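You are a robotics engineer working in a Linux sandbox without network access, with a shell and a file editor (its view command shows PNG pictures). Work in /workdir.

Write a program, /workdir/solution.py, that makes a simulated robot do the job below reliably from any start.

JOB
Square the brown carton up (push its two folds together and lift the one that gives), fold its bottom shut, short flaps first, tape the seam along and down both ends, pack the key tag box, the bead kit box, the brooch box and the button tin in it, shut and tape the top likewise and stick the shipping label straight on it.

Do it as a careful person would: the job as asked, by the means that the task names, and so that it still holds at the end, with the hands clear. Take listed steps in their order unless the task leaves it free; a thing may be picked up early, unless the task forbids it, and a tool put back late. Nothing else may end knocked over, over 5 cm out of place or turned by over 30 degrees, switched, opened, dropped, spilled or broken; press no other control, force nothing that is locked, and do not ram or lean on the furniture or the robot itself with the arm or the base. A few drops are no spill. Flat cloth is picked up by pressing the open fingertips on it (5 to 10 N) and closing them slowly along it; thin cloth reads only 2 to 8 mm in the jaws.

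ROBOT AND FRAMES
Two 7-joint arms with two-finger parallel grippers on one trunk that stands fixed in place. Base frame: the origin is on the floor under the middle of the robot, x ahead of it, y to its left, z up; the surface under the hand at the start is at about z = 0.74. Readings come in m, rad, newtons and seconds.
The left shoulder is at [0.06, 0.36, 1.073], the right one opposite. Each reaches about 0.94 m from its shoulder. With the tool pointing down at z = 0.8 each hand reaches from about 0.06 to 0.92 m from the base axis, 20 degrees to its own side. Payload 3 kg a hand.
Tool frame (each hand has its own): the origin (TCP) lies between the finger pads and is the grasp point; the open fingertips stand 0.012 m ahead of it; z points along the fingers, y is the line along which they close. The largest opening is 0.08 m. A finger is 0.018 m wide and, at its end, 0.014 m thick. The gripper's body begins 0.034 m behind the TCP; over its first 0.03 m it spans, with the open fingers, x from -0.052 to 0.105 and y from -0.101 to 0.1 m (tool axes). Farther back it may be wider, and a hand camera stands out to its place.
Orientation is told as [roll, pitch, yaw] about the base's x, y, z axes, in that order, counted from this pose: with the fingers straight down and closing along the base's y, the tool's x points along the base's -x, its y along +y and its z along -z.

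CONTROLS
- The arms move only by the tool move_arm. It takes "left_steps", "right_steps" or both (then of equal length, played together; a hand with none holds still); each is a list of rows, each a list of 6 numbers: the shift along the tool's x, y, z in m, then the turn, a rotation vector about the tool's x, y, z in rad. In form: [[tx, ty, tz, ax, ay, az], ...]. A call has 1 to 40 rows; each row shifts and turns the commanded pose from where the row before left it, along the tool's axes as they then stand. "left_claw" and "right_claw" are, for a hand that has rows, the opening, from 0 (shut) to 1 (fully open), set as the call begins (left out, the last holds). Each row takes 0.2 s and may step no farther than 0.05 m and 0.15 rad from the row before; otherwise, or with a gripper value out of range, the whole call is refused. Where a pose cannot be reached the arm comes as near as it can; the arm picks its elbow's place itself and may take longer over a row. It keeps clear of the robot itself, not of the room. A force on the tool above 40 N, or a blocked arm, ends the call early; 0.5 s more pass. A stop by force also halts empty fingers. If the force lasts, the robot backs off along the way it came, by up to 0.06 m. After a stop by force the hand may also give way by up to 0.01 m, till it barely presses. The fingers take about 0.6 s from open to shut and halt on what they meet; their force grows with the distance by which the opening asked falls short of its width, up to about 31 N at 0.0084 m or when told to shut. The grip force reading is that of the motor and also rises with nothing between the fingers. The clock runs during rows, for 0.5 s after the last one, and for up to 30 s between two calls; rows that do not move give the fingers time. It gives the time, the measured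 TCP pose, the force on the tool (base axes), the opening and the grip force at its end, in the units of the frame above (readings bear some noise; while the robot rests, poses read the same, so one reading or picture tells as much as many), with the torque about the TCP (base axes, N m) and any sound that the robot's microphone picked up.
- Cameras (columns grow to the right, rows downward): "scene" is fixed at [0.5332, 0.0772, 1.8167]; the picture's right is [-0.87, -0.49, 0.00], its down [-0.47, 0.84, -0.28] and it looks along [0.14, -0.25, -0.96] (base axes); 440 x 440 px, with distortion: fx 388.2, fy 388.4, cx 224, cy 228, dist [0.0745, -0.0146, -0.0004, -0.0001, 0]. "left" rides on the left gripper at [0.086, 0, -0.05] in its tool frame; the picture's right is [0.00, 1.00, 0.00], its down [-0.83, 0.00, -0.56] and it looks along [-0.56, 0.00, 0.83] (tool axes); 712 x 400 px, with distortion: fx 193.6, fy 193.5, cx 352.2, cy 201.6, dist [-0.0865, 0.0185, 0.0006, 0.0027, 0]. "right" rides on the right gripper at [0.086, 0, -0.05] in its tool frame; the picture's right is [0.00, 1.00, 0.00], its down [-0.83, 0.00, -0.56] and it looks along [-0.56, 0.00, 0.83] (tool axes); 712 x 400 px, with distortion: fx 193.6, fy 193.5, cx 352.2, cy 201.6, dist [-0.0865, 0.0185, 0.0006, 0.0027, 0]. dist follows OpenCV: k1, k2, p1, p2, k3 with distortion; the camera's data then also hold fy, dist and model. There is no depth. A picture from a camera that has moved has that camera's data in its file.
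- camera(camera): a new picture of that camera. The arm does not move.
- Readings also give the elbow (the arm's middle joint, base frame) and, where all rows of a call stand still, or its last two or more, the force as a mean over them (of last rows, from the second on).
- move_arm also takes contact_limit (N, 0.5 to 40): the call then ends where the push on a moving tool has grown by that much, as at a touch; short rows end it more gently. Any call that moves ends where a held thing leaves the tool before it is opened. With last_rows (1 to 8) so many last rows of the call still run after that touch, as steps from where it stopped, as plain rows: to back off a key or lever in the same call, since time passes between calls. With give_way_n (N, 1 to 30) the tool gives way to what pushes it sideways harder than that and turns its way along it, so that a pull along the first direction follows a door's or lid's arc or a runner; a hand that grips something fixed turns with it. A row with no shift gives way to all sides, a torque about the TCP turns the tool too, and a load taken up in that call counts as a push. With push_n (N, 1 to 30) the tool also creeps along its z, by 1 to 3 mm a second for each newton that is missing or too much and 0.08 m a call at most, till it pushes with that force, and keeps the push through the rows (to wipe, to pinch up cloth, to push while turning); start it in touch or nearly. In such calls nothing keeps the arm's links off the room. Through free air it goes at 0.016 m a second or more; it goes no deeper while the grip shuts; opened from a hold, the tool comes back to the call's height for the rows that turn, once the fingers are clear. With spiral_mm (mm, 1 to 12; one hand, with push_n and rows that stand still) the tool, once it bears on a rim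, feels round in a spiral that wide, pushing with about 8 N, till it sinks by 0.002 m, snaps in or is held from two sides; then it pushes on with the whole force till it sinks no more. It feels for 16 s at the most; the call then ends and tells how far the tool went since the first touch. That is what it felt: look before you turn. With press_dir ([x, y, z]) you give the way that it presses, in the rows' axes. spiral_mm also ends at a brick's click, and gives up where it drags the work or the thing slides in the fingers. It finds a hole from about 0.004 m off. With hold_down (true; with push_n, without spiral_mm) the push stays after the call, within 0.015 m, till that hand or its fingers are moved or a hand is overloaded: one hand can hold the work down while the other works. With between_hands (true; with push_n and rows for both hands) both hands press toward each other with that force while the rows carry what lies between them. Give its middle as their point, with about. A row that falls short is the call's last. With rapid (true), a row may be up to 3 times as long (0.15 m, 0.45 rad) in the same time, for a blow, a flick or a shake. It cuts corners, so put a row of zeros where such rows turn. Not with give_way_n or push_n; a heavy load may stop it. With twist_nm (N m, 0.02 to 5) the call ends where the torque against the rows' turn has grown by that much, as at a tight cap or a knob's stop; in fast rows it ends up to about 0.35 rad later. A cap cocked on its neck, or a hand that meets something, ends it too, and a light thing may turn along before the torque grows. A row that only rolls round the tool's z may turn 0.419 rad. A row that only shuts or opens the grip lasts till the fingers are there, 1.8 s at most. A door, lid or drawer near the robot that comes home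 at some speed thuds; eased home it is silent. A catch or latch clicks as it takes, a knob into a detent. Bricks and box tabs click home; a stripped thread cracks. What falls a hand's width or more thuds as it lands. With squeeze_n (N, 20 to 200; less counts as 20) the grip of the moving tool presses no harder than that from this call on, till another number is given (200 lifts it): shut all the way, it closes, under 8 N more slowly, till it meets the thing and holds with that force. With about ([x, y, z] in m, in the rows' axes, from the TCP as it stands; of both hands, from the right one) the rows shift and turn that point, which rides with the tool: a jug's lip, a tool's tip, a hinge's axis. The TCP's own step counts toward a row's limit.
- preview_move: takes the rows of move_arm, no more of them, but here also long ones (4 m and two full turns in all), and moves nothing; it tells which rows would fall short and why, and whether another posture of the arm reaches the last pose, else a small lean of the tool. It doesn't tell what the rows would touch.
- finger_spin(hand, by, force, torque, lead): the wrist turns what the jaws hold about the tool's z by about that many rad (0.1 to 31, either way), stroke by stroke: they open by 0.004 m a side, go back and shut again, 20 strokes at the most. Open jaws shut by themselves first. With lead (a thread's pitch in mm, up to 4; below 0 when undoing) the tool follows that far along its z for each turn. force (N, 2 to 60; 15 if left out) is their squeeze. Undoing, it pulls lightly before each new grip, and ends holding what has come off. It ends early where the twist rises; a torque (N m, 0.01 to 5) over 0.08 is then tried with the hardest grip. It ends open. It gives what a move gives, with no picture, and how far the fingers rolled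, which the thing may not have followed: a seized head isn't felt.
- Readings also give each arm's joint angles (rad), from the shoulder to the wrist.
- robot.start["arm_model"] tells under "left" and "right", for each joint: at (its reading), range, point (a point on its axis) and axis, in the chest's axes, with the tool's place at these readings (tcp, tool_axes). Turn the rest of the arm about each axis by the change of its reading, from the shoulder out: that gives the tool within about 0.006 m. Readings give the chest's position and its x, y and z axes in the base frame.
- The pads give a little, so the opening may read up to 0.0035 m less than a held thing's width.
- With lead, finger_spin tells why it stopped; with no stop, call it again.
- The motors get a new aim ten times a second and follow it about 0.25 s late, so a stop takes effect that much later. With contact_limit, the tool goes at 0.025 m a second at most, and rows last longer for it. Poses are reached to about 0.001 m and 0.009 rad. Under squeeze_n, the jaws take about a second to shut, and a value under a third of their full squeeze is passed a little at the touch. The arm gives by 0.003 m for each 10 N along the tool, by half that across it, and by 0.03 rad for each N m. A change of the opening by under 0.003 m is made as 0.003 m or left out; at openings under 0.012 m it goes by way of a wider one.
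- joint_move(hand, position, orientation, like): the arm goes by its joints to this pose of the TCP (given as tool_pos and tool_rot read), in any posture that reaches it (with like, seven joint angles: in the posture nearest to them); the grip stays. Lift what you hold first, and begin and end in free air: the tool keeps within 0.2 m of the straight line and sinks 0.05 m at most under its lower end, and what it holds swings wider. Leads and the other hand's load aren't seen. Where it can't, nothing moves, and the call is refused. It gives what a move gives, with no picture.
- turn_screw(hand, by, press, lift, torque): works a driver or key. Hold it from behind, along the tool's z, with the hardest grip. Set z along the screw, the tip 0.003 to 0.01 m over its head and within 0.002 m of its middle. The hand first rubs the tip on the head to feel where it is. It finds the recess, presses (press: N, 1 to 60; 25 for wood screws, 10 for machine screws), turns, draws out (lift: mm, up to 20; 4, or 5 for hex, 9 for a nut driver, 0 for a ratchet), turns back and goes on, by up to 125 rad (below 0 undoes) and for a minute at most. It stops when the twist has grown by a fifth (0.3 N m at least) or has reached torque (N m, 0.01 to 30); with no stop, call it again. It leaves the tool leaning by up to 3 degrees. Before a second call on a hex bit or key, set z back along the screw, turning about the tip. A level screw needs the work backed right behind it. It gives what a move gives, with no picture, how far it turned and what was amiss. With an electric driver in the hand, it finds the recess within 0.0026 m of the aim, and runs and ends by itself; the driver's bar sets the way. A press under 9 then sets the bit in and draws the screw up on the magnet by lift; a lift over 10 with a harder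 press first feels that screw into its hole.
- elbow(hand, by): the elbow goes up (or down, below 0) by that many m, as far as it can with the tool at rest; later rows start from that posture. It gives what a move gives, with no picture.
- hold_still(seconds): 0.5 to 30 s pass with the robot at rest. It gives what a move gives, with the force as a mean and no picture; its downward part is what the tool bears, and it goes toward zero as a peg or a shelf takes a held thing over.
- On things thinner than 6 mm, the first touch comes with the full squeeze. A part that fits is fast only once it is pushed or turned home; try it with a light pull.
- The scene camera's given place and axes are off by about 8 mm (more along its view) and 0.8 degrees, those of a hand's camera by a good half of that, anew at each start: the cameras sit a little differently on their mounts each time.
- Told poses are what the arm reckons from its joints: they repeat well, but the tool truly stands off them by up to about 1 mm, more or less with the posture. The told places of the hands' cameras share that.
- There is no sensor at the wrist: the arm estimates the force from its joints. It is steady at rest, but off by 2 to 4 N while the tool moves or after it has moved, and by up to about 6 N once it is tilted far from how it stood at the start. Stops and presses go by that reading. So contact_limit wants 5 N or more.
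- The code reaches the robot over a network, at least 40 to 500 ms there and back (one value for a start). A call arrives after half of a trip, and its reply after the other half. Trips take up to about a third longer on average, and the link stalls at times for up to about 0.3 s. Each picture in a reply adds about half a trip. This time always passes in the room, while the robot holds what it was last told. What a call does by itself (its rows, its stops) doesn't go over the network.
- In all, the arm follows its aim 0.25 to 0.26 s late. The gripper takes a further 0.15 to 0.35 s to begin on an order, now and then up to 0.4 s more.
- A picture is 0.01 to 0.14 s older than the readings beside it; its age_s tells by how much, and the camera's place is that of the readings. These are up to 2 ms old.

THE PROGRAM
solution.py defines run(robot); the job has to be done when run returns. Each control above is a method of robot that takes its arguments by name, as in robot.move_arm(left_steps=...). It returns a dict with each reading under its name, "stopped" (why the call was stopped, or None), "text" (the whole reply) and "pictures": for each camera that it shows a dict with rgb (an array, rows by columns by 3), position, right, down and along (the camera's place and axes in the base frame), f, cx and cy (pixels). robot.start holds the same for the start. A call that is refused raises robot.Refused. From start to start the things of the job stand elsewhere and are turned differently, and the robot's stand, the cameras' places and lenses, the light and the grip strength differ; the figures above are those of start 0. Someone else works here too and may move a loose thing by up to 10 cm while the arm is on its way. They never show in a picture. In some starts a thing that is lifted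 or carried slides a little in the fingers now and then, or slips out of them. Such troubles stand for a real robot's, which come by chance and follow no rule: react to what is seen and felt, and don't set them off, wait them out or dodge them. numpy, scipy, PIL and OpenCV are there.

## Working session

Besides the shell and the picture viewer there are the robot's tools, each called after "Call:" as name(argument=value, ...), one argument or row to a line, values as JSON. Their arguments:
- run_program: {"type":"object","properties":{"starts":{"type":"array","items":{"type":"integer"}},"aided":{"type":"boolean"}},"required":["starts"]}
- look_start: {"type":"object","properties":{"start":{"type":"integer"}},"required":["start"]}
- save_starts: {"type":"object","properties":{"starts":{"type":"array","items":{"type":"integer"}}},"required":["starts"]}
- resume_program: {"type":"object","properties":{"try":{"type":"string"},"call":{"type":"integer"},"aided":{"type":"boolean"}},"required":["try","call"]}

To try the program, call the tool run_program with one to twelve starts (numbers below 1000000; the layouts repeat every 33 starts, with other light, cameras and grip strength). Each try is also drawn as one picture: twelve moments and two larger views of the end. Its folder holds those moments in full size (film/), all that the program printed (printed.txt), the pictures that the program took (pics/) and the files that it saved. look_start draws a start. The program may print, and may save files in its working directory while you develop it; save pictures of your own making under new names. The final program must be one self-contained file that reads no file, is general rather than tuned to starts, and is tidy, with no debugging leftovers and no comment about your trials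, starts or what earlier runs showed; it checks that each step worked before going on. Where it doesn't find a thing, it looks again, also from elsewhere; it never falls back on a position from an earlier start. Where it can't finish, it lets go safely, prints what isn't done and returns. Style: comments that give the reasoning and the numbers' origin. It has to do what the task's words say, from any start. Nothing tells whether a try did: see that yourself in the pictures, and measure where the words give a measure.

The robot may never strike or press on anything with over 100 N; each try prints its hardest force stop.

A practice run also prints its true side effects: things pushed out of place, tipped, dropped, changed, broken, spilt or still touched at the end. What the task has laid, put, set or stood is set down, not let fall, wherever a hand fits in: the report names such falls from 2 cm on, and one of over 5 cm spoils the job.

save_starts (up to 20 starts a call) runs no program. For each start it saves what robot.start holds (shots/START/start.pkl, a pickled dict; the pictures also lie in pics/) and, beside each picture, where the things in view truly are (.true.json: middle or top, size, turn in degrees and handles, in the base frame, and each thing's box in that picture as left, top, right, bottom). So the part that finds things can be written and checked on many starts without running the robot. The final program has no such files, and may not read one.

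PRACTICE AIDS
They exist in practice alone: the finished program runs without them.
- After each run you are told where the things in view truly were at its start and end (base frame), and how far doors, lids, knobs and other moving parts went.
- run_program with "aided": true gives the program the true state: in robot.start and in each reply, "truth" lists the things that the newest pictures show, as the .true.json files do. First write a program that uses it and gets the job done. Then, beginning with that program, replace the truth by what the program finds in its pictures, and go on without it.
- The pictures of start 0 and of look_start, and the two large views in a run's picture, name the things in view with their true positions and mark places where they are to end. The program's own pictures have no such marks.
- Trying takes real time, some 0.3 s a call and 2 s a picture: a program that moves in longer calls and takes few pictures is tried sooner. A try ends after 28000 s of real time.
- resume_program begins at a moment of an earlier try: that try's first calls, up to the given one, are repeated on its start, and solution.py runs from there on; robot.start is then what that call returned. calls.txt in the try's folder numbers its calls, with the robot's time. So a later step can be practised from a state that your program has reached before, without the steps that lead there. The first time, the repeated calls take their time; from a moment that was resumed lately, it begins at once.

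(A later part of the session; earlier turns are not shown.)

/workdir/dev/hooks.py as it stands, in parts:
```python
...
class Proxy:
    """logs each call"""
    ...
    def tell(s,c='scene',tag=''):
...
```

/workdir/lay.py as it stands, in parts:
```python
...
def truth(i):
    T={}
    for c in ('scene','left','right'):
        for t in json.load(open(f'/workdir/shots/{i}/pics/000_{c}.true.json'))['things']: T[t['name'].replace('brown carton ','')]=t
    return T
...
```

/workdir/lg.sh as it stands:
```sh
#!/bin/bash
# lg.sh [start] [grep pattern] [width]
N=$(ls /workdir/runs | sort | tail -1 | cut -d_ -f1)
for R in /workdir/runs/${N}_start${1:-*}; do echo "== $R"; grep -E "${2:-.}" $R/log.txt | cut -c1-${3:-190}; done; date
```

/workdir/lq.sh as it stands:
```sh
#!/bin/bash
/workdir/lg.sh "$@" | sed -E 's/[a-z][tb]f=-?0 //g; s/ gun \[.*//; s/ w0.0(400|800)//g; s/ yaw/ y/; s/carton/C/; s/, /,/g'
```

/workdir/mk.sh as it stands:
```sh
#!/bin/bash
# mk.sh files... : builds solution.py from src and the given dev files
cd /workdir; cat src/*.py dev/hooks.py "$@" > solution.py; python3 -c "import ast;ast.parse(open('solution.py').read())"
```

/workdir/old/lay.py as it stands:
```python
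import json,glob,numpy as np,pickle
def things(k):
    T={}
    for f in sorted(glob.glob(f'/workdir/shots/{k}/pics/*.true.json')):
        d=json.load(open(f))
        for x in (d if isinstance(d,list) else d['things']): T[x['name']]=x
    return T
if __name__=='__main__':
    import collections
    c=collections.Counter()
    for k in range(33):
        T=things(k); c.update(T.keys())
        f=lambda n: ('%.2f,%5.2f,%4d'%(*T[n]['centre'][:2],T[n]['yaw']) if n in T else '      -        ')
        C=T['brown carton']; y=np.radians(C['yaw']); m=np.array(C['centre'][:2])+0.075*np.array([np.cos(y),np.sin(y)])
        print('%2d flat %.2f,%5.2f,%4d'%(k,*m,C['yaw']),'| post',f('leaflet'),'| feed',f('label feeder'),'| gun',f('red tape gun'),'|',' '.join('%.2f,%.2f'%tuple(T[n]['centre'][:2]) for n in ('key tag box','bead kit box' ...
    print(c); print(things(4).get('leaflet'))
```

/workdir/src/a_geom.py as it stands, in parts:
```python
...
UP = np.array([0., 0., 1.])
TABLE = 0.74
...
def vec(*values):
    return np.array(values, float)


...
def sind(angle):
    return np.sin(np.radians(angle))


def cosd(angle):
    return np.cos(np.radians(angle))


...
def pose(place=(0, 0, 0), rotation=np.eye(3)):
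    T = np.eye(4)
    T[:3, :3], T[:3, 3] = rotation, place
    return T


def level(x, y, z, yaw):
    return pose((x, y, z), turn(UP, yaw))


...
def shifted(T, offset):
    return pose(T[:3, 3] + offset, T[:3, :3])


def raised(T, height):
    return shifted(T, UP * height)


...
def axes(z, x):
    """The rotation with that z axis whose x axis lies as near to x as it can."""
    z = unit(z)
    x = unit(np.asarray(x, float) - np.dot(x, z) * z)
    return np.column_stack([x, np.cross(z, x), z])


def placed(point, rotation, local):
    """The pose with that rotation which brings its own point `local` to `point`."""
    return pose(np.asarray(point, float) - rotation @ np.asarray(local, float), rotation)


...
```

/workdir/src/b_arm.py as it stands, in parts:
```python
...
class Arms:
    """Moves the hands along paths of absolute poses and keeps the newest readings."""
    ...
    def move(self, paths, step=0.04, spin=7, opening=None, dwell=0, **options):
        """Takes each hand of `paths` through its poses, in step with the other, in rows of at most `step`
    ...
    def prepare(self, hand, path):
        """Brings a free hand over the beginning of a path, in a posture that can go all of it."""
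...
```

View /workdir/start0/pics/000_scene.png

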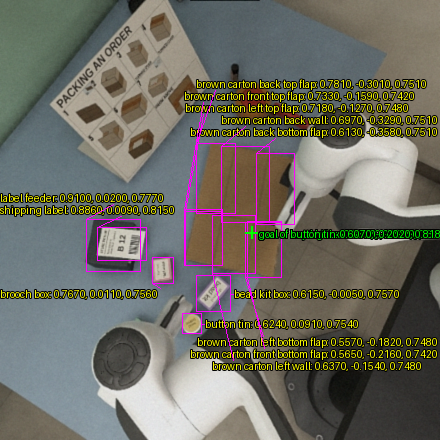

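```bash
cd /workdir; python3 lay.py >/dev/null; ls runs | tail -15; cat shots/15/pics/000_scene.true.json | head -c 3500; cat dev/e16.py dev/e17.py
```

```text
037_start12
037_start25
037_start4
038_start4
039_start4
040_start4
041_start4
042_start20
043_start15
044_start15
045_start15
046_start15
047_start15
048_start15
049_start28
{"time_s": 0.0, "things": [{"name": "brown carton", "centre": [0.623, -0.202, 0.742], "size": [0.22, 0.101, 0.004], "yaw": -93.0, "tilt": 0, "foot_top_z": [0.74, 0.743]}, {"name": "key tag box", "centre": [0.573, 0.063, 0.754], "size": [0.09, 0.045, 0.028], "yaw": 80.0, "tilt": 0, "foot_top_z": [0.74, 0.768], "box": [184, 177, 206, 203]}, {"name": "brown carton inside", "top": [0.578, -0.2, 0.818], "size": [0.208, 0.138], "yaw": -93.0}, {"name": "bead kit box", "centre": [0.567, 0.178, 0.757], "size": [0.085, 0.048, 0.034], "yaw": 12.0, "tilt": 0, "foot_top_z": [0.74, 0.774], "box": [188, 159, 213, 175]}, {"name": "brooch box", "centre": [0.735, 0.208, 0.756], "size": [0.06, 0.05, 0.032], "yaw": -22.0, "tilt": 0, "foot_top_z": [0.74, 0.772], "box": [237, 158, 259, 177]}, {"name": "button tin", "centre": [0.725, 0.06, 0.754], "size": [0.051, 0.051, 0.028], "yaw": 59.0, "tilt": 0, "foot_top_z": [0.74, 0.768], "box": [232, 188, 247, 205]}, {"name": "shipping label", "centre": [0.835, 0.037, 0.815], "size": [0.076, 0.114, 0.0], "yaw": -117.0, "tilt": 0, "foot_top_z": [0.814, 0.816], "box": [252, 178, 297, 206]}, {"name": "brown carton left wall", "centre": [0.624, -0.167, 0.748], "moves": "turns", "axis": [-1.0, 0.04, 0.0], "pivot": [0.621, -0.241, 0.749], "now": 2.0, "shut_open": [90.0, 0.0], "box": [171, 226, 217, 269]}, {"name": "brown carton left bottom flap", "centre": [0.539, -0.163, 0.748], "handles": [[0.508, -0.185, 0.749]], "moves": "turns",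 "axis": [-0.04, -1.0, 0.03], "pivot": [0.577, -0.164, 0.748], "now": 0.0, "shut_open": [90.0, 0.0], "box": [146, 222, 186, 263]}, {"name": "brown carton front bottom flap", "centre": [0.534, -0.198, 0.742], "handles": [[0.506, -0.161, 0.742]], "moves": "turns", "axis": [0.04, 1.0, 0.0], "pivot": [0.572, -0.199, 0.742], "now": 0.0, "shut_open": [90.0, 0.0], "box": [145, 222, 171, 264]}, {"name": "brown carton back wall", "centre": [0.616, -0.351, 0.751], "moves": "turns", "axis": [-1.0, 0.04, 0.0], "pivot": [0.611, -0.461, 0.749], "now": 178.0, "shut_open": [90.0, 0.0], "box": [141, 264, 206, 349]}, {"name": "brown carton left top flap", "centre": [0.709, -0.17, 0.748], "handles": [[0.739, -0.172, 0.748]], "moves": "turns", "axis": [0.04, 1.0, -0.03], "pivot": [0.671, -0.169, 0.748], "now": 0.0, "shut_open": [90.0, 0.0], "box": [205, 231, 240, 274]}, {"name": "brown carton front top flap", "centre": [0.711, -0.205, 0.742], "handles": [[0.741, -0.207, 0.742]], "moves": "turns", "axis": [-0.04, -1.0, 0.0], "pivot": [0.673, -0.204, 0.742], "now": 0.0, "shut_open": [90.0, 0.0], "box": [206, 236, 242, 297]}, {"name": "brown carton back bottom flap", "centre": [0.527, -0.347, 0.751], "handles": [[0.496, -0.382, 0.751]], "moves": "turns", "axis": [-0.04, -1.0, 0.0], "pivot": [0.565, -0.349, 0.751], "now": 0.0, "shut_open": [90.0, 0.0], "box": [112, 260, 170, 338]}, {"name": "brown carton back top flap", "centre": [0.705, -0.355, 0.751], "handles": [[0.734, -0.357, 0.751]], "moves": "turns", "axis": [0.04, 1.0, 0.0], "pivot": [0.667, -0.354, 0.751], "now": 0.0, "shut_open": [90.0, 0.0], "box": [183, 271, 232, 354]}, {"name": "brown carton right wall", "centre": [0.614, -0.387, 0.744], "moves": "turns", "axis": [-1.0, 0.04, 0.0], "pivot": [0.618, -0.311, 0.743], "now": 2.0, "shut_open":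 [90.0, 0.0], "box": [143, 339, 182, 349]}]}def run(robot):
    b=Arms(robot)
    B=pose((0.62,-0.17,0.866),np.eye(3))
    def both(sp,back=0): return flap_grip(B,1,90,sp,back=back),flap_grip(B,-1,90,sp,back=back)
    b.move(**pairs([both(22)]),step=0.01)
    b.move(**pairs([both(22)]),claw={'left':0.04,'right':0.04},dwell=4)
    b.move(**pairs([both(22,0.08)]))
    b.move(left=pose((0.5,0.2,1.1),R0),right=shifted(b.aim['right'],vec(0,-0.05,0.05))); b.tell()
    B,th=true_box(b); log(B[:3,3],B[:3,0],th)
    for e in (1,-1):
        b.move(right=shifted(edge_push(B,e,0),UP*0.05),claw={'right':0}); fix_posture(b,'right'); log(b.joints('right'))
        b.move(right=edge_push(B,e,0),step=0.01); b.tell()
        for seg in (range(5,31,5),range(35,61,5)):
            b.move(right=[edge_push(B,e,a) for a in seg],step=0.01); b.tell()
        b.move(right=[short_push(B,e,a,r=np.interp(a,(65,90,135),(0.06,0.045,0.036)),lean=20,y=0.008) for a in range(65,91,5)],step=0.01); b.tell()
        b.move(right=[short_push(B,e,a,r=np.interp(a,(65,90,135),(0.06,0.045,0.036)),lean=20,y=0.008) for a in range(95,136,5)],step=0.01); b.tell()
        b.move(right=shifted(b.aim['right'],UP*0.13),step=0.015); b.tell()
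        B,th=true_box(b); log(B[:3,3],B[:3,0],th)
    def lp(a,s): return long_push(B,s,a,r=np.interp(a,(0,90),(0.055,0.04)),tilt=60)
    P=[lp(-15,s) for s in (1,-1)]
    b.move(left=shifted(P[0],vec(0,0.04,0.08)),right=shifted(P[1],vec(0,-0.04,0.08)),claw={'left':0.08,'right':0.08})
    log(b.joints('left'),b.joints('right'))
    b.move(left=shifted(P[0],vec(0,0.02,0.0)),right=shifted(P[1],vec(0,-0.02,0.0))); b.tell()
    for seg in (range(-15,1,5),range(5,21,5),range(25,46,5),range(50,81,5),(85,90),(95,)):
        b.move(**pairs([[lp(a,s) for s in (1,-1)] for a in seg]),step=0.012); b.tell()
    b.move(left=shifted(b.aim['left'],vec(0,0.05,0.1)),right=shifted(b.aim['right'],vec(0,-0.05,0.1)),step=0.015); b.tell()
    b.tell('right')
def run(robot):
    b=Arms(robot); b.tell()
    B,th=true_box(b); log(B[:3,3],B[:3,0],th)
    def sp(e,a): return short_push(B,e,a,r=0.036,lean=20,y=0.008)
    for e,holds in ((-1,(0,0,10,30)),(1,(30,))):
        for hold in holds:
            b.move(right=shifted(sp(e,55),UP*0.05)); fix_posture(b,'right')
            b.move(right=[sp(e,a) for a in range(55,141,5)],step=0.01)
            if hold: b.wait(hold)
            b.tell('scene','held %d'%hold)
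            b.move(right=[sp(e,a) for a in range(135,54,-10)],step=0.01)
            b.move(right=shifted(b.aim['right'],UP*0.1)); b.tell('scene','free')
    B,th=true_box(b); log(B[:3,3],B[:3,0],th)
    def lp(a,s): return long_push(B,s,a,r=0.045,tilt=60)
    P=[lp(-15,s) for s in (1,-1)]
    b.move(left=shifted(P[0],vec(0,0.04,0.08)),right=shifted(P[1],vec(0,-0.04,0.08)),claw={'left':0.08,'right':0.08})
    b.move(left=shifted(P[0],vec(0,0.02,0.0)),right=shifted(P[1],vec(0,-0.02,0.0))); b.tell()
    for seg in (range(-15,1,5),range(5,21,5),(25,30),range(35,46,5),range(50,81,5),(85,90),(95,)):
        b.move(**pairs([[lp(a,s) for s in (1,-1)] for a in seg]),step=0.012); b.tell()
    b.move(left=shifted(b.aim['left'],vec(0,0.05,0.1)),right=shifted(b.aim['right'],vec(0,-0.05,0.1)),step=0.015); b.tell()
    b.tell('right')
```

View /workdir/tmp/a.png

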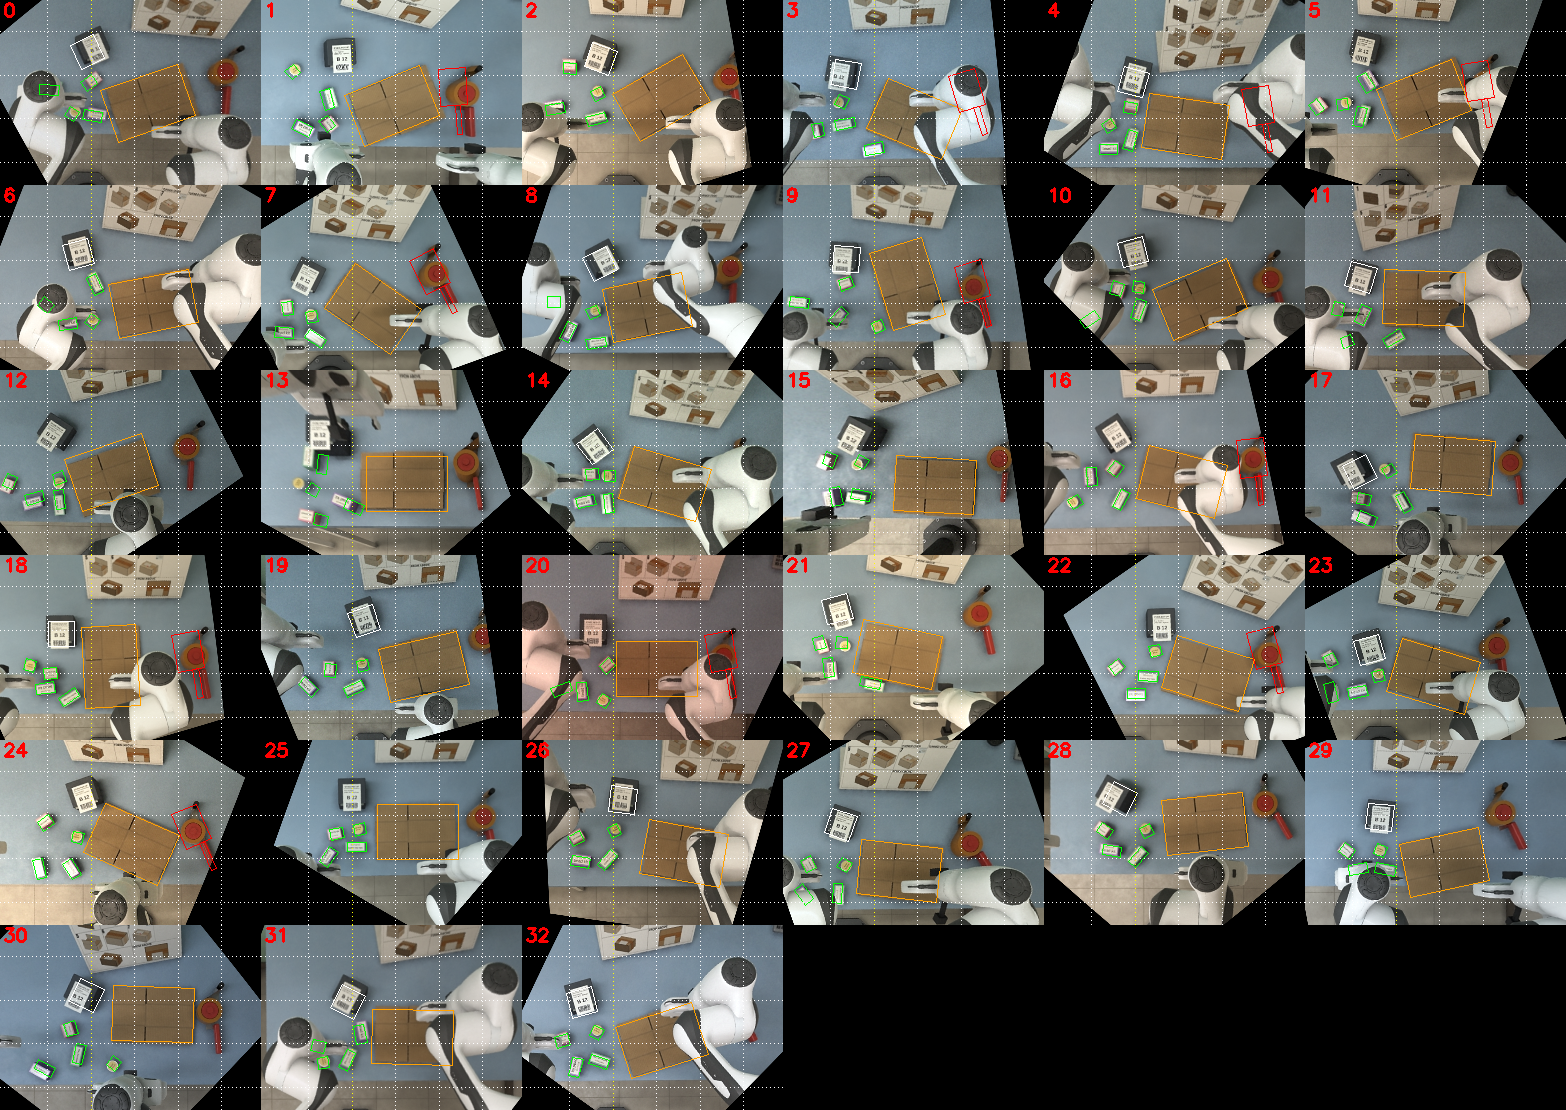

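```bash
cd /workdir; for i in 19 20 21 22; do echo "# e$i"; cat dev/e$i.py; done; cat runs/0*_start*/printed.txt 2>/dev/null | head -5; ls runs | head -40 | tr '\n' ' '
```

```text
# e19
def run(robot):
    b=Arms(robot)
    b.move(right=pose((0.55,-0.45,1.05),R0),left=pose((0.5,0.15,1.1),R0))
    b.move(left=pose((0.45,0.1,1.1),Rz(-100)@R0)); b.tell(); b.tell('right')
    B,th=true_box(b); log(B[:3,3],B[:3,0],th)
    t=b.truth['red tape gun']
    G=pose((*t['centre'][:2],TABLE+0.029),Rz(t['yaw'])); H=GUN_GRIP
    b.move(right=shifted(G@H,UP*0.08),claw={'right':0.05})
    b.move(right=G@H,step=0.015)
    b.grip('right',0.0)
    b.move(right=shifted(G@H,UP*0.2),step=0.02); b.tell(); log(b.truth['red tape gun'])
    b.move(left=[pose((0.45,0.0,1.1),Rz(-170)@R0),hold_both(B,-0.06,0.08)],claw={'left':0.08}); log(b.joints('left'))
    b.move(left=hold_both(B,-0.06,-0.001),step=0.008); b.tell('left')
    b.move(right=[gun_at(B,END+0.05,0.05,30,y=-0.15),gun_at(B,END+0.04,0.03,0)],step=0.03); log(b.joints('right'))
    b.move(right=gun_at(B,END+RR+0.005,TOP-0.06,0),step=0.02); b.tell('left')
    b.move(right=gun_at(B,END+RR-0.003,TOP-0.06,0),step=0.003); b.tell('left')
    b.move(right=gun_at(B,END+RR-0.003,TOP-0.03,0),step=0.005); b.tell('left')
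    b.move(right=gun_at(B,END+RR-0.003,TOP,0),step=0.005); b.tell('left')
    b.move(right=[gun_at(B,END+(RR-0.003)*cosd(a),TOP+(RR-0.003)*sind(a),a/9) for a in range(10,91,10)],step=0.005); b.tell('left')
    b.move(right=gun_at(B,END-0.04,TOP+RR-0.003,15),step=0.005); b.tell('left')
    b.move(right=gun_at(B,END-0.07,TOP+RR-0.003,15),step=0.005); b.tell('left'); b.tell('scene'); b.tell('right')
# e20
def run(robot):
    b=Arms(robot); b.strict=False
    b.tell(); 
    B=pose((0.6145,-0.152,0.866))
    b.move(right=gun_at(B,END-0.09,TOP+RR-0.003,20),step=0.005); b.tell('left')
    b.move(left=shifted(b.aim['left'],UP*0.03),step=0.005); b.tell('left')
    # watch from the left side
    b.move(left=[shifted(b.aim['left'],vec(-0.08,0.1,0.08)),pose((0.50,0.04,1.0),axes((0.3,-0.8,-0.5),(0,0,1)))]); b.tell('left'); log(b.joints('left'))
    for x,l in ((0.0,25),(-0.04,35),(-0.08,45),(-END,55)):
        b.move(right=gun_at(B,x,TOP+RR-0.003,l),step=0.005,spin=2); b.tell('left'); log(b.joints('right'))
    b.move(right=[gun_at(B,-END-(RR-0.002)*sind(a),TOP+(RR-0.002)*cosd(a),55+a/9) for a in range(10,91,10)],step=0.005); b.tell('left')
    b.move(right=gun_at(B,-END-RR+0.002,TOP-0.03,65),step=0.005); b.tell('left'); log(b.joints('right'))
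    b.move(right=gun_at(B,-END-RR+0.002,TOP-0.06,65),step=0.005); b.tell('left'); b.tell('scene')
# e21
def run(robot):
    b=Arms(robot); b.strict=False
    B=pose((0.6215,-0.1535,0.866))
    b.move(right=gun_at(B,-END-RR-0.005,TOP+0.003,50),step=0.01,spin=3)
    b.jump('left',pose((0.55,0.1,1.05),Rz(-90)@R0),like=(0,0.3,0,1.8,0,1.2,-1.5))
    b.move(left=pose((0.76,0.04,0.99),Rz(-140)@R0)); b.tell('left')
    b.move(left=pose((0.6,0.1,1.05),Rz(-90)@R0))
    b.move(left=hold_side(B,-0.02,0.04),claw={'left':0.06}); log(b.joints('left'))
    b.move(left=hold_side(B,-0.02,-0.005),step=0.008); b.tell('left')
    b.move(right=gun_at(B,-END-RR+0.004,TOP-0.005,50),step=0.005); b.tell('left')
    b.move(right=gun_at(B,-END-RR+0.004,TOP-0.03,50),step=0.005); b.tell('left'); log(b.joints('right'))
    b.move(right=gun_at(B,-END-RR+0.004,TOP-0.06,50),step=0.005); b.tell('left'); log(b.joints('right'))
    for l in (42,34,26):
        b.move(right=gun_at(B,-END-RR+0.002,TOP-0.06,l),spin=1.5); b.tell('left')
    b.move(right=gun_at(B,-END-RR-0.02,TOP-0.06,26),step=0.004); b.tell('left')
    b.move(right=gun_at(B,-END-RR-0.04,TOP-0.06,26),step=0.004); b.tell('left'); b.tell('scene')
# e22
def run(robot):
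    b=Arms(robot); b.strict=False
    B=pose((0.6215,-0.1535,0.866))
    b.move(left=hold_side(B,-0.02,-0.011),step=0.003)
    for d in (0.004,0.006,0.008,0.010):
        b.move(right=gun_at(B,-END-RR+d,TOP-0.012,52),step=0.005)
    for z in (0.02,0.03,0.04,0.05,0.06):
        b.move(right=gun_at(B,-END-RR+0.010,TOP-z,52),step=0.005)
    b.tell('left')
    for l in (48,45,42,39,36,33):
        b.move(right=gun_at(B,-END-RR+0.008,TOP-0.06,l),spin=1.5)
    b.move(right=gun_at(B,-END-RR-0.02,TOP-0.05,40),step=0.004); b.tell('left')
    b.move(left=hold_side(B,-0.02,0.1))
    b.move(right=gun_at(B,-END-RR-0.02,TOP+0.05,20,y=-0.2))
    b.move(left=pose((0.42,-0.06,0.98),axes((0.4,-0.2,-0.8),(-1,0,0)))); b.tell('left'); b.tell('scene')
[{'name': 'brown carton', 'centre': [0.634, -0.112, 0.742], 'size': [0.22, 0.101, 0.004], 'yaw': -68.0, 'tilt': 0, 'foot_top_z': [0.74, 0.743]}, {'name': 'key tag box', 'centre': [0.692, 0.117, 0.754], 'size': [0.09, 0.045, 0.028], 'yaw': 17.0, 'tilt': 0, 'foot_top_z': [0.74, 0.768]}, {'name': 'brown carton inside', 'top': [0.592, -0.129, 0.818], 'size': [0.208, 0.138], 'yaw': -68.0}, {'name': 'bead kit box', 'centre': [0.558, 0.233, 0.757], 'size': [0.085, 0.048, 0.034], 'yaw': 63.0, 'tilt': 0, 'foot_top_z': [0.74, 0.774]}, {'name': 'brooch box', 'centre': [0.58, 0.118, 0.756], 'size': [0.06, 0.05, 0.032], 'yaw': -141.0, 'tilt': 0, 'foot_top_z': [0.74, 0.772]}, {'name': 'button tin', 'centre': [0.818, 0.276, 0.754], 'size': [0.051, 0.051, 0.028], 'yaw': -49.0, 'tilt': 0, 'foot_top_z': [0.74, 0.768]}, {'name': 'shipping label', 'centre': [0.86, 0.084, 0.815], 'size': [0.076, 0.114, 0.0], 'yaw': -86.0, 'tilt': 0, 'foot_top_z': [0.814, 0.816]}, {'name': 'brown carton back bottom flap', 'centre': [0.606, -0.284, 0.751], 'handles': [[0.592, -0.328,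 0.751]], 'moves': 'turns', 'axis': [0.37, -0.93, 0.0], 'pivot': [0.642, -0.27, 0.751], 'now': 0.0, 'shut_open': [90.0, 0.0]}, {'name': 'brown carton front bottom flap', 'centre': [0.551, -0.145, 0.742], 'handles': [[0.511, -0.123, 0.742]], 'moves': 'turns', 'axis': [-0.37, 0.93, 0.0], 'pivot': [0.587, -0.131, 0.742], 'now': 0.0, 'shut_open': [90.0, 0.0]}, {'name': 'brown carton left bottom flap', 'centre': [0.542, -0.111, 0.748], 'handles': [[0.523, -0.144, 0.749]], 'moves': 'turns', 'axis': [0.37, -0.93, 0.03], 'pivot': [0.578, -0.097, 0.748], 'now': 0.0, 'shut_open': [90.0, 0.0]}, {'name': 'brown carton back wall', 'centre': [0.689, -0.252, 0.751], 'moves': 'turns', 'axis': [-0.93, -0.37, 0.0], 'pivot': [0.73, -0.354, 0.749], 'now': 178.0, 'shut_open': [90.0, 0.0]}, {'name': 'brown carton left wall', 'centre': [0.621, -0.08, 0.748], 'moves': 'turns', 'axis': [-0.93, -0.37, 0.0], 'pivot': [0.649, -0.149, 0.749], 'now': 2.0, 'shut_open': [90.0, 0.0]}, {'name': 'brown carton back top flap', 'centre': [0.772, -0.219, 0.751], 'handles': [[0.799, -0.208, 0.751]], 'moves': 'turns', 'axis': [-0.37, 0.93, 0.0], 'pivot': [0.736, -0.233, 0.751], 'now': 0.0, 'shut_open': [90.0, 0.0]}, {'name': 'red tape gun', 'centre': [0.682, -0.465, 0.769], 'size': [0.307, 0.125, 0.058], 'yaw': 4.0, 'tilt': 0, 'foot_top_z': [0.74, 0.798], 'handles': [[0.59, -0.488, 0.769]]}, {'name': 'brown carton front top flap', 'centre': [0.717, -0.08, 0.742], 'handles': [[0.744, -0.069, 0.742]], 'moves': 'turns', 'axis': [0.37, -0.93, 0.0], 'pivot': [0.681, -0.094, 0.742], 'now': 0.0, 'shut_open': [90.0, 0.0]}, {'name': 'brown carton left top flap', 'centre': [0.7, -0.048, 0.748], 'handles': [[0.728, -0.037, 0.748]], 'moves': 'turns', 'axis': [-0.37, 0.93, -0.03], 'pivot': [0.665, -0.062, 0.748], 'now': 0.0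, 'shut_open': [90.0, 0.0]}]
go left [0.6  0.3  1.05] err [-0.2  0.1  0.5] 0.2 F [-1.6, -0.3, 0.5] w 0.08 stop None t 2.0
go right [ 0.72 -0.25  1.05] err [-0.1  0.3  1.3] 0.3 F [1.5, -2.6, 0.7] w 0.08 stop None t 2.0
time_s: 2.0
left_tool_pos: [0.5998, 0.3001, 1.0505]
002_start1 004_start1 005_start1 006_start1 007_start4 008_start4 009_start4 010_start1 011_start1 012_start1 013_start4 014_start4 015_start4 016_start4 017_start4 018_start4 019_start4 020_start4 021_start4 022_start4 023_start4 024_start4 025_start4 026_start4 027_start4 028_start4 029_start4 030_start4 031_start4 032_start4 033_start4 034_start4 035_start4 036_start4 037_start12 037_start25 037_start4 038_start4 039_start4 040_start4 
```

```bash
cd /workdir; cat > src/d_square.py <<'EOF'
# ---------------------------------------------------------------- the carton
# The flat carton's frame lies on the table under its middle: x runs from the fold that gives when it
# is lifted to the other fold, y toward the top flaps. The box's frame lies in its middle: x runs
# along the seam toward the right hand, z toward the flaps that are up.

LEN, WID, HGT, FLAP, CARD = 0.22, 0.15, 0.101, 0.075, 0.0035
END, SIDE, TOP = LEN / 2 + CARD, WID / 2 + CARD, HGT / 2 + CARD     # outer faces, from the box's middle
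TIP = vec(-0.009, 0, 0.012)             # the fingertips' edge on the side away from the camera


def together(stages):
    """Turns a list of poses for both hands into a path for each hand."""
    return {hand: [stage[hand] for stage in stages] for hand in stages[0]}


def fold_poses(flat, angle, press, rise=0., down=0.):
    """The hands on the two folds when the tube is open by `angle` and its lower wall rises by `rise`
    toward the left. They press `press` into the folds, and the right hand `down` along its wall."""
    span = LEN + 0.002
    foot = vec(span / 2 - WID / 2 * cosd(min(angle, 90)), 0, CARD)      # keeps the tube's middle in place
    wall = vec(cosd(angle - rise), 0, sind(angle - rise))
    left_fold = foot + span * vec(-cosd(rise), 0, sind(rise))
    right_fold = foot + (WID - down) * wall
    # The left hand leans back before the rising wall as far as the table lets its camera. From 87
    # degrees on, the wall lies against its body, 0.082 m over the table, and it has to give way.
    back = np.clip(angle - 50, 0, 34)
    give = min(0., 0.082 * cosd(angle) / sind(angle) - 0.004) if angle > 60 else 0.
    left = left_fold + vec(press - CARD * sind(angle) + give, 0, 0.018 * sind(back) + 0.00004 * back - CARD)
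    # The right hand leans over the tube and hooks its fingers round the fold, to push it down as well.
    over = np.interp(angle, (35, 75), (0, 44))
    lap = np.interp(angle, (40, 70), (CARD, 0.009))
    right = right_fold + vec(CARD * sind(angle) - press, 0, 0.6 * CARD * sind(over))
    return {'left': flat @ placed(left, axes((sind(back), 0, -cosd(back)), (-1, 0, 0)), TIP),
            'right': flat @ placed(right, axes((sind(over), 0, -cosd(over)), (1, 0, 0)), TIP - (0, 0, lap))}
EOF
cat > dev/x5.py <<'EOF'
def run(robot):
    r=Proxy(robot); b=Arms(r)
    t=r.truth['brown carton']; C=level(*t['centre'][:2],TABLE,t['yaw'])@pose((0.075,0,0))
    st=lambda a,p=0.003,rise=0,down=0: fold_poses(C,a,p,rise,down)
    pre={h:raised(T,0.08) for h,T in st(0,-0.012).items()}
    main=together([st(a) for a in range(20,136,5)])
    b.prepare('left',[pre['left'],st(0)['left']]+main['left'][:19])
    b.prepare('right',[pre['right'],st(0)['right']]+main['right'])
    b.move(pre,opening={'left':0.04,'right':0.04})
    b.move(st(0,-0.012),step=0.012)
    b.move(st(0,0.007),step=0.004)
    def lifted(p):
        H=st(0,p); H['left']=shifted(H['left'],UP*0.04+C[:3,0]*0.002); return H
    b.move(lifted(0.007),step=0.006)
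    b.move(lifted(0.018),step=0.003); r.tell()
    def press(a): return max(0.004,0.018-0.075*(1-cosd(a))*1.1)
    b.move(together([st(14,press(14),10),st(18,press(18),5),st(22,press(22),0)]),step=0.006)
    b.move(together([st(a,press(a)) for a in range(25,81,5)]),step=0.01,spin=3); r.tell()
    for seg,d in (((83,86),0.003),((89,92),0.003),((95,100),0.003),((105,110),0.003)):
        b.move(together([st(a,0.003,down=d) for a in seg]),step=0.006); r.tell()
    b.move({'right':st(110,0.003,down=0.006)['right']},step=0.003)
    L=b.aim['left']
    b.move({'left':[shifted(L,-C[:3,0]*0.02+UP*0.005),shifted(L,-C[:3,0]*0.13+UP*0.1)]},step=0.02); r.tell()
    for seg,d in (((115,120,125),0.005),((130,),0.004),((135,),0.004),((138,),0.004)):
        b.move({'right':[st(a,0.002,down=d)['right'] for a in seg]},step=0.008); r.tell()
    b.move({'right':[st(a,0.0,down=0.003)['right'] for a in range(130,99,-5)]},step=0.012); r.tell()
    b.move({'right':[st(a,0.0,down=0.002)['right'] for a in range(95,79,-5)]},step=0.012); r.tell()
    b.move({'right':shifted(b.aim['right'],C[:3,0]*0.03+UP*0.06)},step=0.01); r.tell()
EOF
./mk.sh dev/x5.py
```

```text
(no output)
```

Call:
run_program(
  starts=[15,29],
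  aided=true,
)

```text
start 15: the program ran to its end; ended at 48 s after 36 calls; force stops 0; side effects: none; picture: runs/050_start15/film.png
truly, at the start (base frame, m): brown carton middle [0.623, -0.202, 0.742], turned -93.0 degrees; key tag box middle [0.573, 0.063, 0.754], turned 80.0 degrees; brown carton inside top [0.578, -0.2, 0.818], turned -93.0 degrees; bead kit box middle [0.567, 0.178, 0.757], turned 12.0 degrees; brooch box middle [0.735, 0.208, 0.756], turned -22.0 degrees; button tin middle [0.725, 0.06, 0.754], turned 59.0 degrees; shipping label middle [0.835, 0.037, 0.815], turned -117.0 degrees; brown carton left wall middle [0.624, -0.167, 0.748], turned to 2.0 degrees (shut 90.0, open 0.0); brown carton left bottom flap middle [0.539, -0.163, 0.748], turned to 0.0 degrees (shut 90.0, open 0.0); brown carton front bottom flap middle [0.534, -0.198, 0.742], turned to 0.0 degrees (shut 90.0, open 0.0); brown carton back wall middle [0.616, -0.351, 0.751], turned to 178.0 degrees (shut 90.0, open 0.0); brown carton left top flap middle [0.709, -0.17, 0.748], turned to 0.0 degrees (shut 90.0, open 0.0); brown carton front top flap middle [0.711, -0.205, 0.742], turned to 0.0 degrees (shut 90.0, open 0.0); brown carton back bottom flap middle [0.527, -0.347, 0.751], turned to 0.0 degrees (shut 90.0, open 0.0); brown carton back top flap middle [0.705, -0.355, 0.751], turned to 0.0 degrees (shut 90.0, open 0.0); brown carton right wall middle [0.614, -0.387, 0.744], turned to 2.0 degrees (shut 90.0, open 0.0)
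truly, at the end (base frame, m): brown carton middle [0.62, -0.275, 0.742], turned -93.0 degrees; key tag box middle [0.573, 0.063, 0.754], turned 80.0 degrees; brown carton inside top [0.575, -0.273, 0.818], turned -93.0 degrees; bead kit box middle [0.567, 0.178, 0.757], turned 12.0 degrees; brooch box middle [0.735, 0.208, 0.756], turned -22.0 degrees; button tin middle [0.725, 0.06, 0.754], turned 59.0 degrees; shipping label middle [0.835, 0.037, 0.815], turned -117.0 degrees; brown carton right wall middle [0.615, -0.394, 0.818], turned to 84.4 degrees (shut 90.0, open 0.0); brown carton back wall middle [0.619, -0.29, 0.895], turned to 95.6 degrees (shut 90.0, open 0.0); brown carton right bottom flap middle [0.53, -0.39, 0.818], turned to -0.0 degrees (shut 90.0, open 0.0); brown carton right top flap middle [0.699, -0.398, 0.818], turned to 0.1 degrees (shut 90.0, open 0.0); brown carton back bottom flap middle [0.531, -0.286, 0.895], turned to 0.0 degrees (shut 90.0, open 0.0); brown carton back top flap middle [0.708, -0.294, 0.895], turned to 0.0 degrees (shut 90.0, open 0.0); brown carton left wall middle [0.625, -0.171, 0.819], turned to 84.4 degrees (shut 90.0, open 0.0); brown carton left top flap middle [0.71, -0.175, 0.819], turned to -0.0 degrees (shut 90.0, open 0.0); brown carton left bottom flap middle [0.54, -0.167, 0.819], turned to -0.0 degrees (shut 90.0, open 0.0)
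truly, parts that move: brown carton left wall turns from 90 (shut) to 0 (open) degrees: 2 at the start, 2 to 135 on the way, 84.4 at the end; brown carton left bottom flap turns from 90 (shut) to 0 (open) degrees: 0 at the start, 0 to 0 on the way, -0 at the end; brown carton front bottom flap turns from 90 (shut) to 0 (open) degrees: 0 at the start, 0 to 0 on the way, 0 at the end; brown carton back wall turns from 90 (shut) to 0 (open) degrees: 178 at the start, 45 to 178 on the way, 95.6 at the end; brown carton left top flap turns from 90 (shut) to 0 (open) degrees: 0 at the start, 0 to 0 on the way, -0 at the end; brown carton front top flap turns from 90 (shut) to 0 (open) degrees: 0 at the start, 0 to 0.4 on the way, 0.4 at the end; brown carton back bottom flap turns from 90 (shut) to 0 (open) degrees: 0 at the start, 0 to 0 on the way, 0 at the end; brown carton back top flap turns from 90 (shut) to 0 (open) degrees: 0 at the start, 0 to 0 on the way, 0 at the end

start 29: the program crashed; ended at 31 s after 16 calls; force stops 1, the hardest at 40 N; side effects: order carton right is still touched; order carton left is still touched; order key tags is still touched; picture: runs/050_start29/film.png
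truly, at the start (base frame, m): brown carton middle [0.569, -0.147, 0.742], turned -78.0 degrees; key tag box middle [0.553, 0.052, 0.754], turned 79.0 degrees; brown carton inside top [0.525, -0.156, 0.818], turned -78.0 degrees; bead kit box middle [0.555, 0.177, 0.757], turned 98.0 degrees; brooch box middle [0.638, 0.228, 0.756], turned 52.0 degrees; button tin middle [0.639, 0.074, 0.754], turned 69.0 degrees; shipping label middle [0.767, 0.078, 0.815], turned -96.0 degrees; brown carton back bottom flap middle [0.512, -0.312, 0.751], turned to 0.0 degrees (shut 90.0, open 0.0); brown carton back wall middle [0.599, -0.294, 0.751], turned to 178.0 degrees (shut 90.0, open 0.0); brown carton front bottom flap middle [0.482, -0.165, 0.742], turned to 0.0 degrees (shut 90.0, open 0.0); brown carton left bottom flap middle [0.478, -0.13, 0.748], turned to 0.0 degrees (shut 90.0, open 0.0); brown carton left wall middle [0.561, -0.113, 0.748], turned to 2.0 degrees (shut 90.0, open 0.0); label feeder middle [0.793, 0.076, 0.777], turned -96.0 degrees; brown carton back top flap middle [0.686, -0.276, 0.751], turned to 0.0 degrees (shut 90.0, open 0.0); brown carton left top flap middle [0.645, -0.096, 0.748], turned to 0.0 degrees (shut 90.0, open 0.0); brown carton front top flap middle [0.656, -0.129, 0.742], turned to 0.0 degrees (shut 90.0, open 0.0)
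truly, at the end (base frame, m): brown carton middle [0.589, -0.25, 0.743], turned -78.0 degrees; key tag box middle [0.557, 0.046, 0.754], turned 79.0 degrees; brown carton inside top [0.545, -0.261, 0.82], turned -78.0 degrees; bead kit box middle [0.555, 0.177, 0.757], turned 98.0 degrees; brooch box middle [0.638, 0.228, 0.756], turned 52.0 degrees; button tin middle [0.639, 0.074, 0.754], turned 69.0 degrees; shipping label middle [0.767, 0.078, 0.815], turned -96.0 degrees; brown carton left wall middle [0.56, -0.118, 0.818], turned to 108.8 degrees (shut 90.0, open 0.0); brown carton right wall middle [0.607, -0.337, 0.816], turned to 108.8 degrees (shut 90.0, open 0.0); brown carton left top flap middle [0.643, -0.1, 0.818], turned to -0.0 degrees (shut 90.0, open 0.0); brown carton left bottom flap middle [0.477, -0.136, 0.818], turned to -0.0 degrees (shut 90.0, open 0.0); brown carton back wall middle [0.579, -0.205, 0.89], turned to 71.2 degrees (shut 90.0, open 0.0); brown carton right top flap middle [0.69, -0.319, 0.815], turned to 0.2 degrees (shut 90.0, open 0.0); brown carton right bottom flap middle [0.524, -0.355, 0.815], turned to -0.0 degrees (shut 90.0, open 0.0); brown carton back top flap middle [0.666, -0.186, 0.89], turned to -0.0 degrees (shut 90.0, open 0.0); brown carton back bottom flap middle [0.492, -0.224, 0.89], turned to -0.0 degrees (shut 90.0, open 0.0)
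truly, parts that move: brown carton back bottom flap turns from 90 (shut) to 0 (open) degrees: 0 at the start, 0 to 0 on the way, -0 at the end; brown carton back wall turns from 90 (shut) to 0 (open) degrees: 178 at the start, 70.4 to 178 on the way, 71.2 at the end; brown carton front bottom flap turns from 90 (shut) to 0 (open) degrees: 0 at the start, 0 to 0 on the way, 0 at the end; brown carton left bottom flap turns from 90 (shut) to 0 (open) degrees: 0 at the start, 0 to 0 on the way, -0 at the end; brown carton left wall turns from 90 (shut) to 0 (open) degrees: 2 at the start, 2 to 109.6 on the way, 108.8 at the end; brown carton back top flap turns from 90 (shut) to 0 (open) degrees: 0 at the start, 0 to 0 on the way, -0 at the end; brown carton left top flap turns from 90 (shut) to 0 (open) degrees: 0 at the start, 0 to 0 on the way, -0 at the end; brown carton front top flap turns from 90 (shut) to 0 (open) degrees: 0 at the start, 0 to 0.1 on the way, 0.1 at the end
Traceback (most recent call last):
  File "solution.py", line 412, in run
    b.move(together([st(a,0.003,down=d) for a in seg]),step=0.006); r.tell()
    ~~~~~~^^^^^^^^^^^^^^^^^^^^^^^^^^^^^^^^^^^^^^^^^^^^^^^^^^^^^^^^
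  File "solution.py", line 277, in move
    raise Trouble(stopped)
<run_path>.Trouble: stopped in row 5 (left hand): the force on the tool passed its limit at 40 N (the readings are from after the stop); the commanded pose is now the measured one
```

```bash
cd /workdir; ./lq.sh
```

```text
== /workdir/runs/050_start15
#1 t4  L [0.572 -0.027 1.1] F[-0.1 1 -1.5] 
#2 t7  R [0.608 -0.484 1.1] F[1.6 1.4 1.6] 
#3 t9  L [0.63 -0.07 0.832] F[-0.2 0.8 0.2] R [0.608 -0.484 0.832] F[0.5 0.9 2.1] 
#4 t11  L [0.629 -0.07 0.752] F[-1.2 1.3 2.7] R [0.608 -0.484 0.752] F[0.4 1.4 2.9] 
#5 t13  L [0.63 -0.084 0.753] F[-0.7 12.2 3] R [0.608 -0.47 0.753] F[-0.5 -10.7 0.3] 
#6 t15  L [0.63 -0.085 0.791] F[0.7 13.3 -0.8] R [0.609 -0.47 0.752] F[-1.9 -12.3 -0.7] 
#7 t16  L [0.633 -0.086 0.79] F[1.2 33.6 3.4] R [0.609 -0.47 0.753] F[-1.9 -32.1 0] 
  TRUTH#8  bw=169 lw=11 C [0.625,-0.203,0.759] y -93.0 tilt 9
#9 t19  L [0.632 -0.09 0.755] F[2.3 19.4 5.8] R [0.61 -0.462 0.811] F[-0.3 -13.8 4.5] 
#10 t24  L [0.626 -0.14 0.757] F[1.5 2.4 -2.7] R [0.613 -0.405 0.901] F[-1.3 -1.6 0.9] 
  TRUTH#11  bw=98 lw=82 rw=82 C [0.62,-0.266,0.742] y -93.0 tilt 0
#12 t26  L [0.626 -0.145 0.757] F[-0.4 5.8 -1.5] R [0.613 -0.398 0.902] F[1.2 -2.8 7.7] 
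  TRUTH#13  bw=93 lw=87 rw=87 C [0.62,-0.272,0.742] y -93.0 tilt 0
#14 t27  L [0.626 -0.142 0.757] F[1.4 8.7 -1.9] R [0.614 -0.389 0.902] F[-1.1 -6 7.7] 
  TRUTH#15  bw=90 lw=90 rw=90 C [0.62,-0.272,0.742] y -93.0 tilt 0
#16 t29  L [0.627 -0.131 0.756] F[1.2 7.8 -3.4] R [0.614 -0.368 0.901] F[-1.6 -3.5 10.1] 
  TRUTH#17  bw=82 lw=98 rw=98 C [0.62,-0.273,0.742] y -93.0 tilt 0
#18 t31  L [0.627 -0.116 0.756] F[-0.5 5.7 -3.5] R [0.616 -0.342 0.894] F[-1.2 -1.5 6.7] 
  TRUTH#19  bw=69 lw=111 rw=111 C [0.62,-0.274,0.744] y -93.0 tilt 1
#20 t32  R [0.616 -0.342 0.893] F[-3.1 0.5 12.1] 
#21 t34  L [0.633 0.012 0.856] F[-0.7 1.4 -1.9] 
  TRUTH#22  bw=70 lw=110 rw=110 C [0.62,-0.274,0.742] y -93.0 tilt 0
#23 t36  R [0.618 -0.309 0.873] F[0.2 -0.9 3.9] 
  TRUTH#24  bw=55 lw=125 rw=125 C [0.62,-0.274,0.742] y -93.0 tilt 0
#25 t37  R [0.618 -0.298 0.865] F[-0.8 0.2 4.2] 
  TRUTH#26  bw=50 lw=130 rw=130 C [0.62,-0.275,0.742] y -93.0 tilt 0
#27 t39  R [0.618 -0.289 0.857] F[-0.8 -0.9 3.1] 
  TRUTH#28  bw=45 lw=135 rw=135 C [0.62,-0.275,0.742] y -93.0 tilt 0
#29 t40  R [0.62 -0.286 0.856] F[-2.1 -5.7 16.3] 
  TRUTH#30  bw=45 lw=135 rw=135 C [0.621,-0.272,0.742] y -93.0 tilt 0
#31 t43  R [0.614 -0.37 0.898] F[-0.4 0.2 2.2] 
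  TRUTH#32  bw=80 lw=100 rw=100 C [0.62,-0.275,0.742] y -93.0 tilt 0
#33 t45  R [0.613 -0.408 0.9] F[0 0.3 4.7] 
  TRUTH#34  bw=95 lw=85 rw=85 C [0.62,-0.275,0.742] y -93.0 tilt 0
#35 t47  R [0.61 -0.438 0.959] F[-1.3 -0.3 0.4] 
  TRUTH#36  bw=96 lw=84 rw=84 C [0.62,-0.275,0.742] y -93.0 tilt 0
== /workdir/runs/050_start29
#1 t4  L [0.542 -0.018 1.1] F[-0.3 0.6 0.9] w0.0801 
#2 t8  R [0.628 -0.423 1.1] F[-0.6 0.3 -1.3] w0.0801 
#3 t10  L [0.541 -0.018 0.831] F[-1.5 -0.2 1.4] w0.0399 R [0.628 -0.423 0.832] F[0 -1.6 0.3] w0.0399 
#4 t12  L [0.542 -0.018 0.752] F[-2.8 4 13.3] w0.0399 R [0.627 -0.422 0.753] F[-1.2 0.5 4.4] w0.0399 
#5 t14  L [0.546 -0.031 0.752] F[-3.2 15.4 5.3] w0.0399 R [0.624 -0.411 0.753] F[2.7 -15.5 1.2] w0.0399 
#6 t16  L [0.545 -0.032 0.79] F[-3.3 15.9 1.1] w0.0399 R [0.624 -0.41 0.752] F[3.4 -15.9 0.2] w0.0399 
#7 t17  L [0.548 -0.033 0.788] F[-9.8 38 4.2] w0.0399 R [0.623 -0.411 0.754] F[7.7 -38.5 -1] w0.0399 
  TRUTH#8  bw=168 lw=12 C [0.57,-0.148,0.759] y -79.0 tilt 9
#9 t20  L [0.548 -0.037 0.752] F[-7 24.9 11.6] w0.0401 R [0.623 -0.402 0.812] F[3.7 -19.1 4.4] w0.0399 
#10 t26  L [0.558 -0.084 0.766] F[-2.7 10 19.6] w0.0399 R [0.61 -0.346 0.901] F[1.4 -6.7 2.6] w0.0399 
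  TRUTH#11  bw=100 lw=80 C [0.58,-0.207,0.742] y -78.0 tilt 0
#12 t27  L [0.561 -0.088 0.772] F[-1.7 14.2 30.2] w0.0399 R [0.61 -0.341 0.902] F[2.1 -9.6 6.9] w0.0399 
  TRUTH#13  bw=95 lw=85 C [0.582,-0.212,0.743] y -78.0 tilt 0
#14 t29  L [0.561 -0.088 0.772] F[1 10.6 32] w0.0399 R [0.608 -0.331 0.903] F[2.6 -10.5 9.7] w0.0399 
  TRUTH#15  bw=85 lw=95 C [0.585,-0.228,0.743] y -78.0 tilt 1
#16 t31  L [0.561 -0.084 0.772] F[0 5 -1] w0.0399 R [0.605 -0.315 0.899] F[0.9 -1.2 3] w0.0401 >> stopped in row 5 (left hand): the force on the tool passed its limit at 40 N (the readings a
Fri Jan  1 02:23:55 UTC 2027
```

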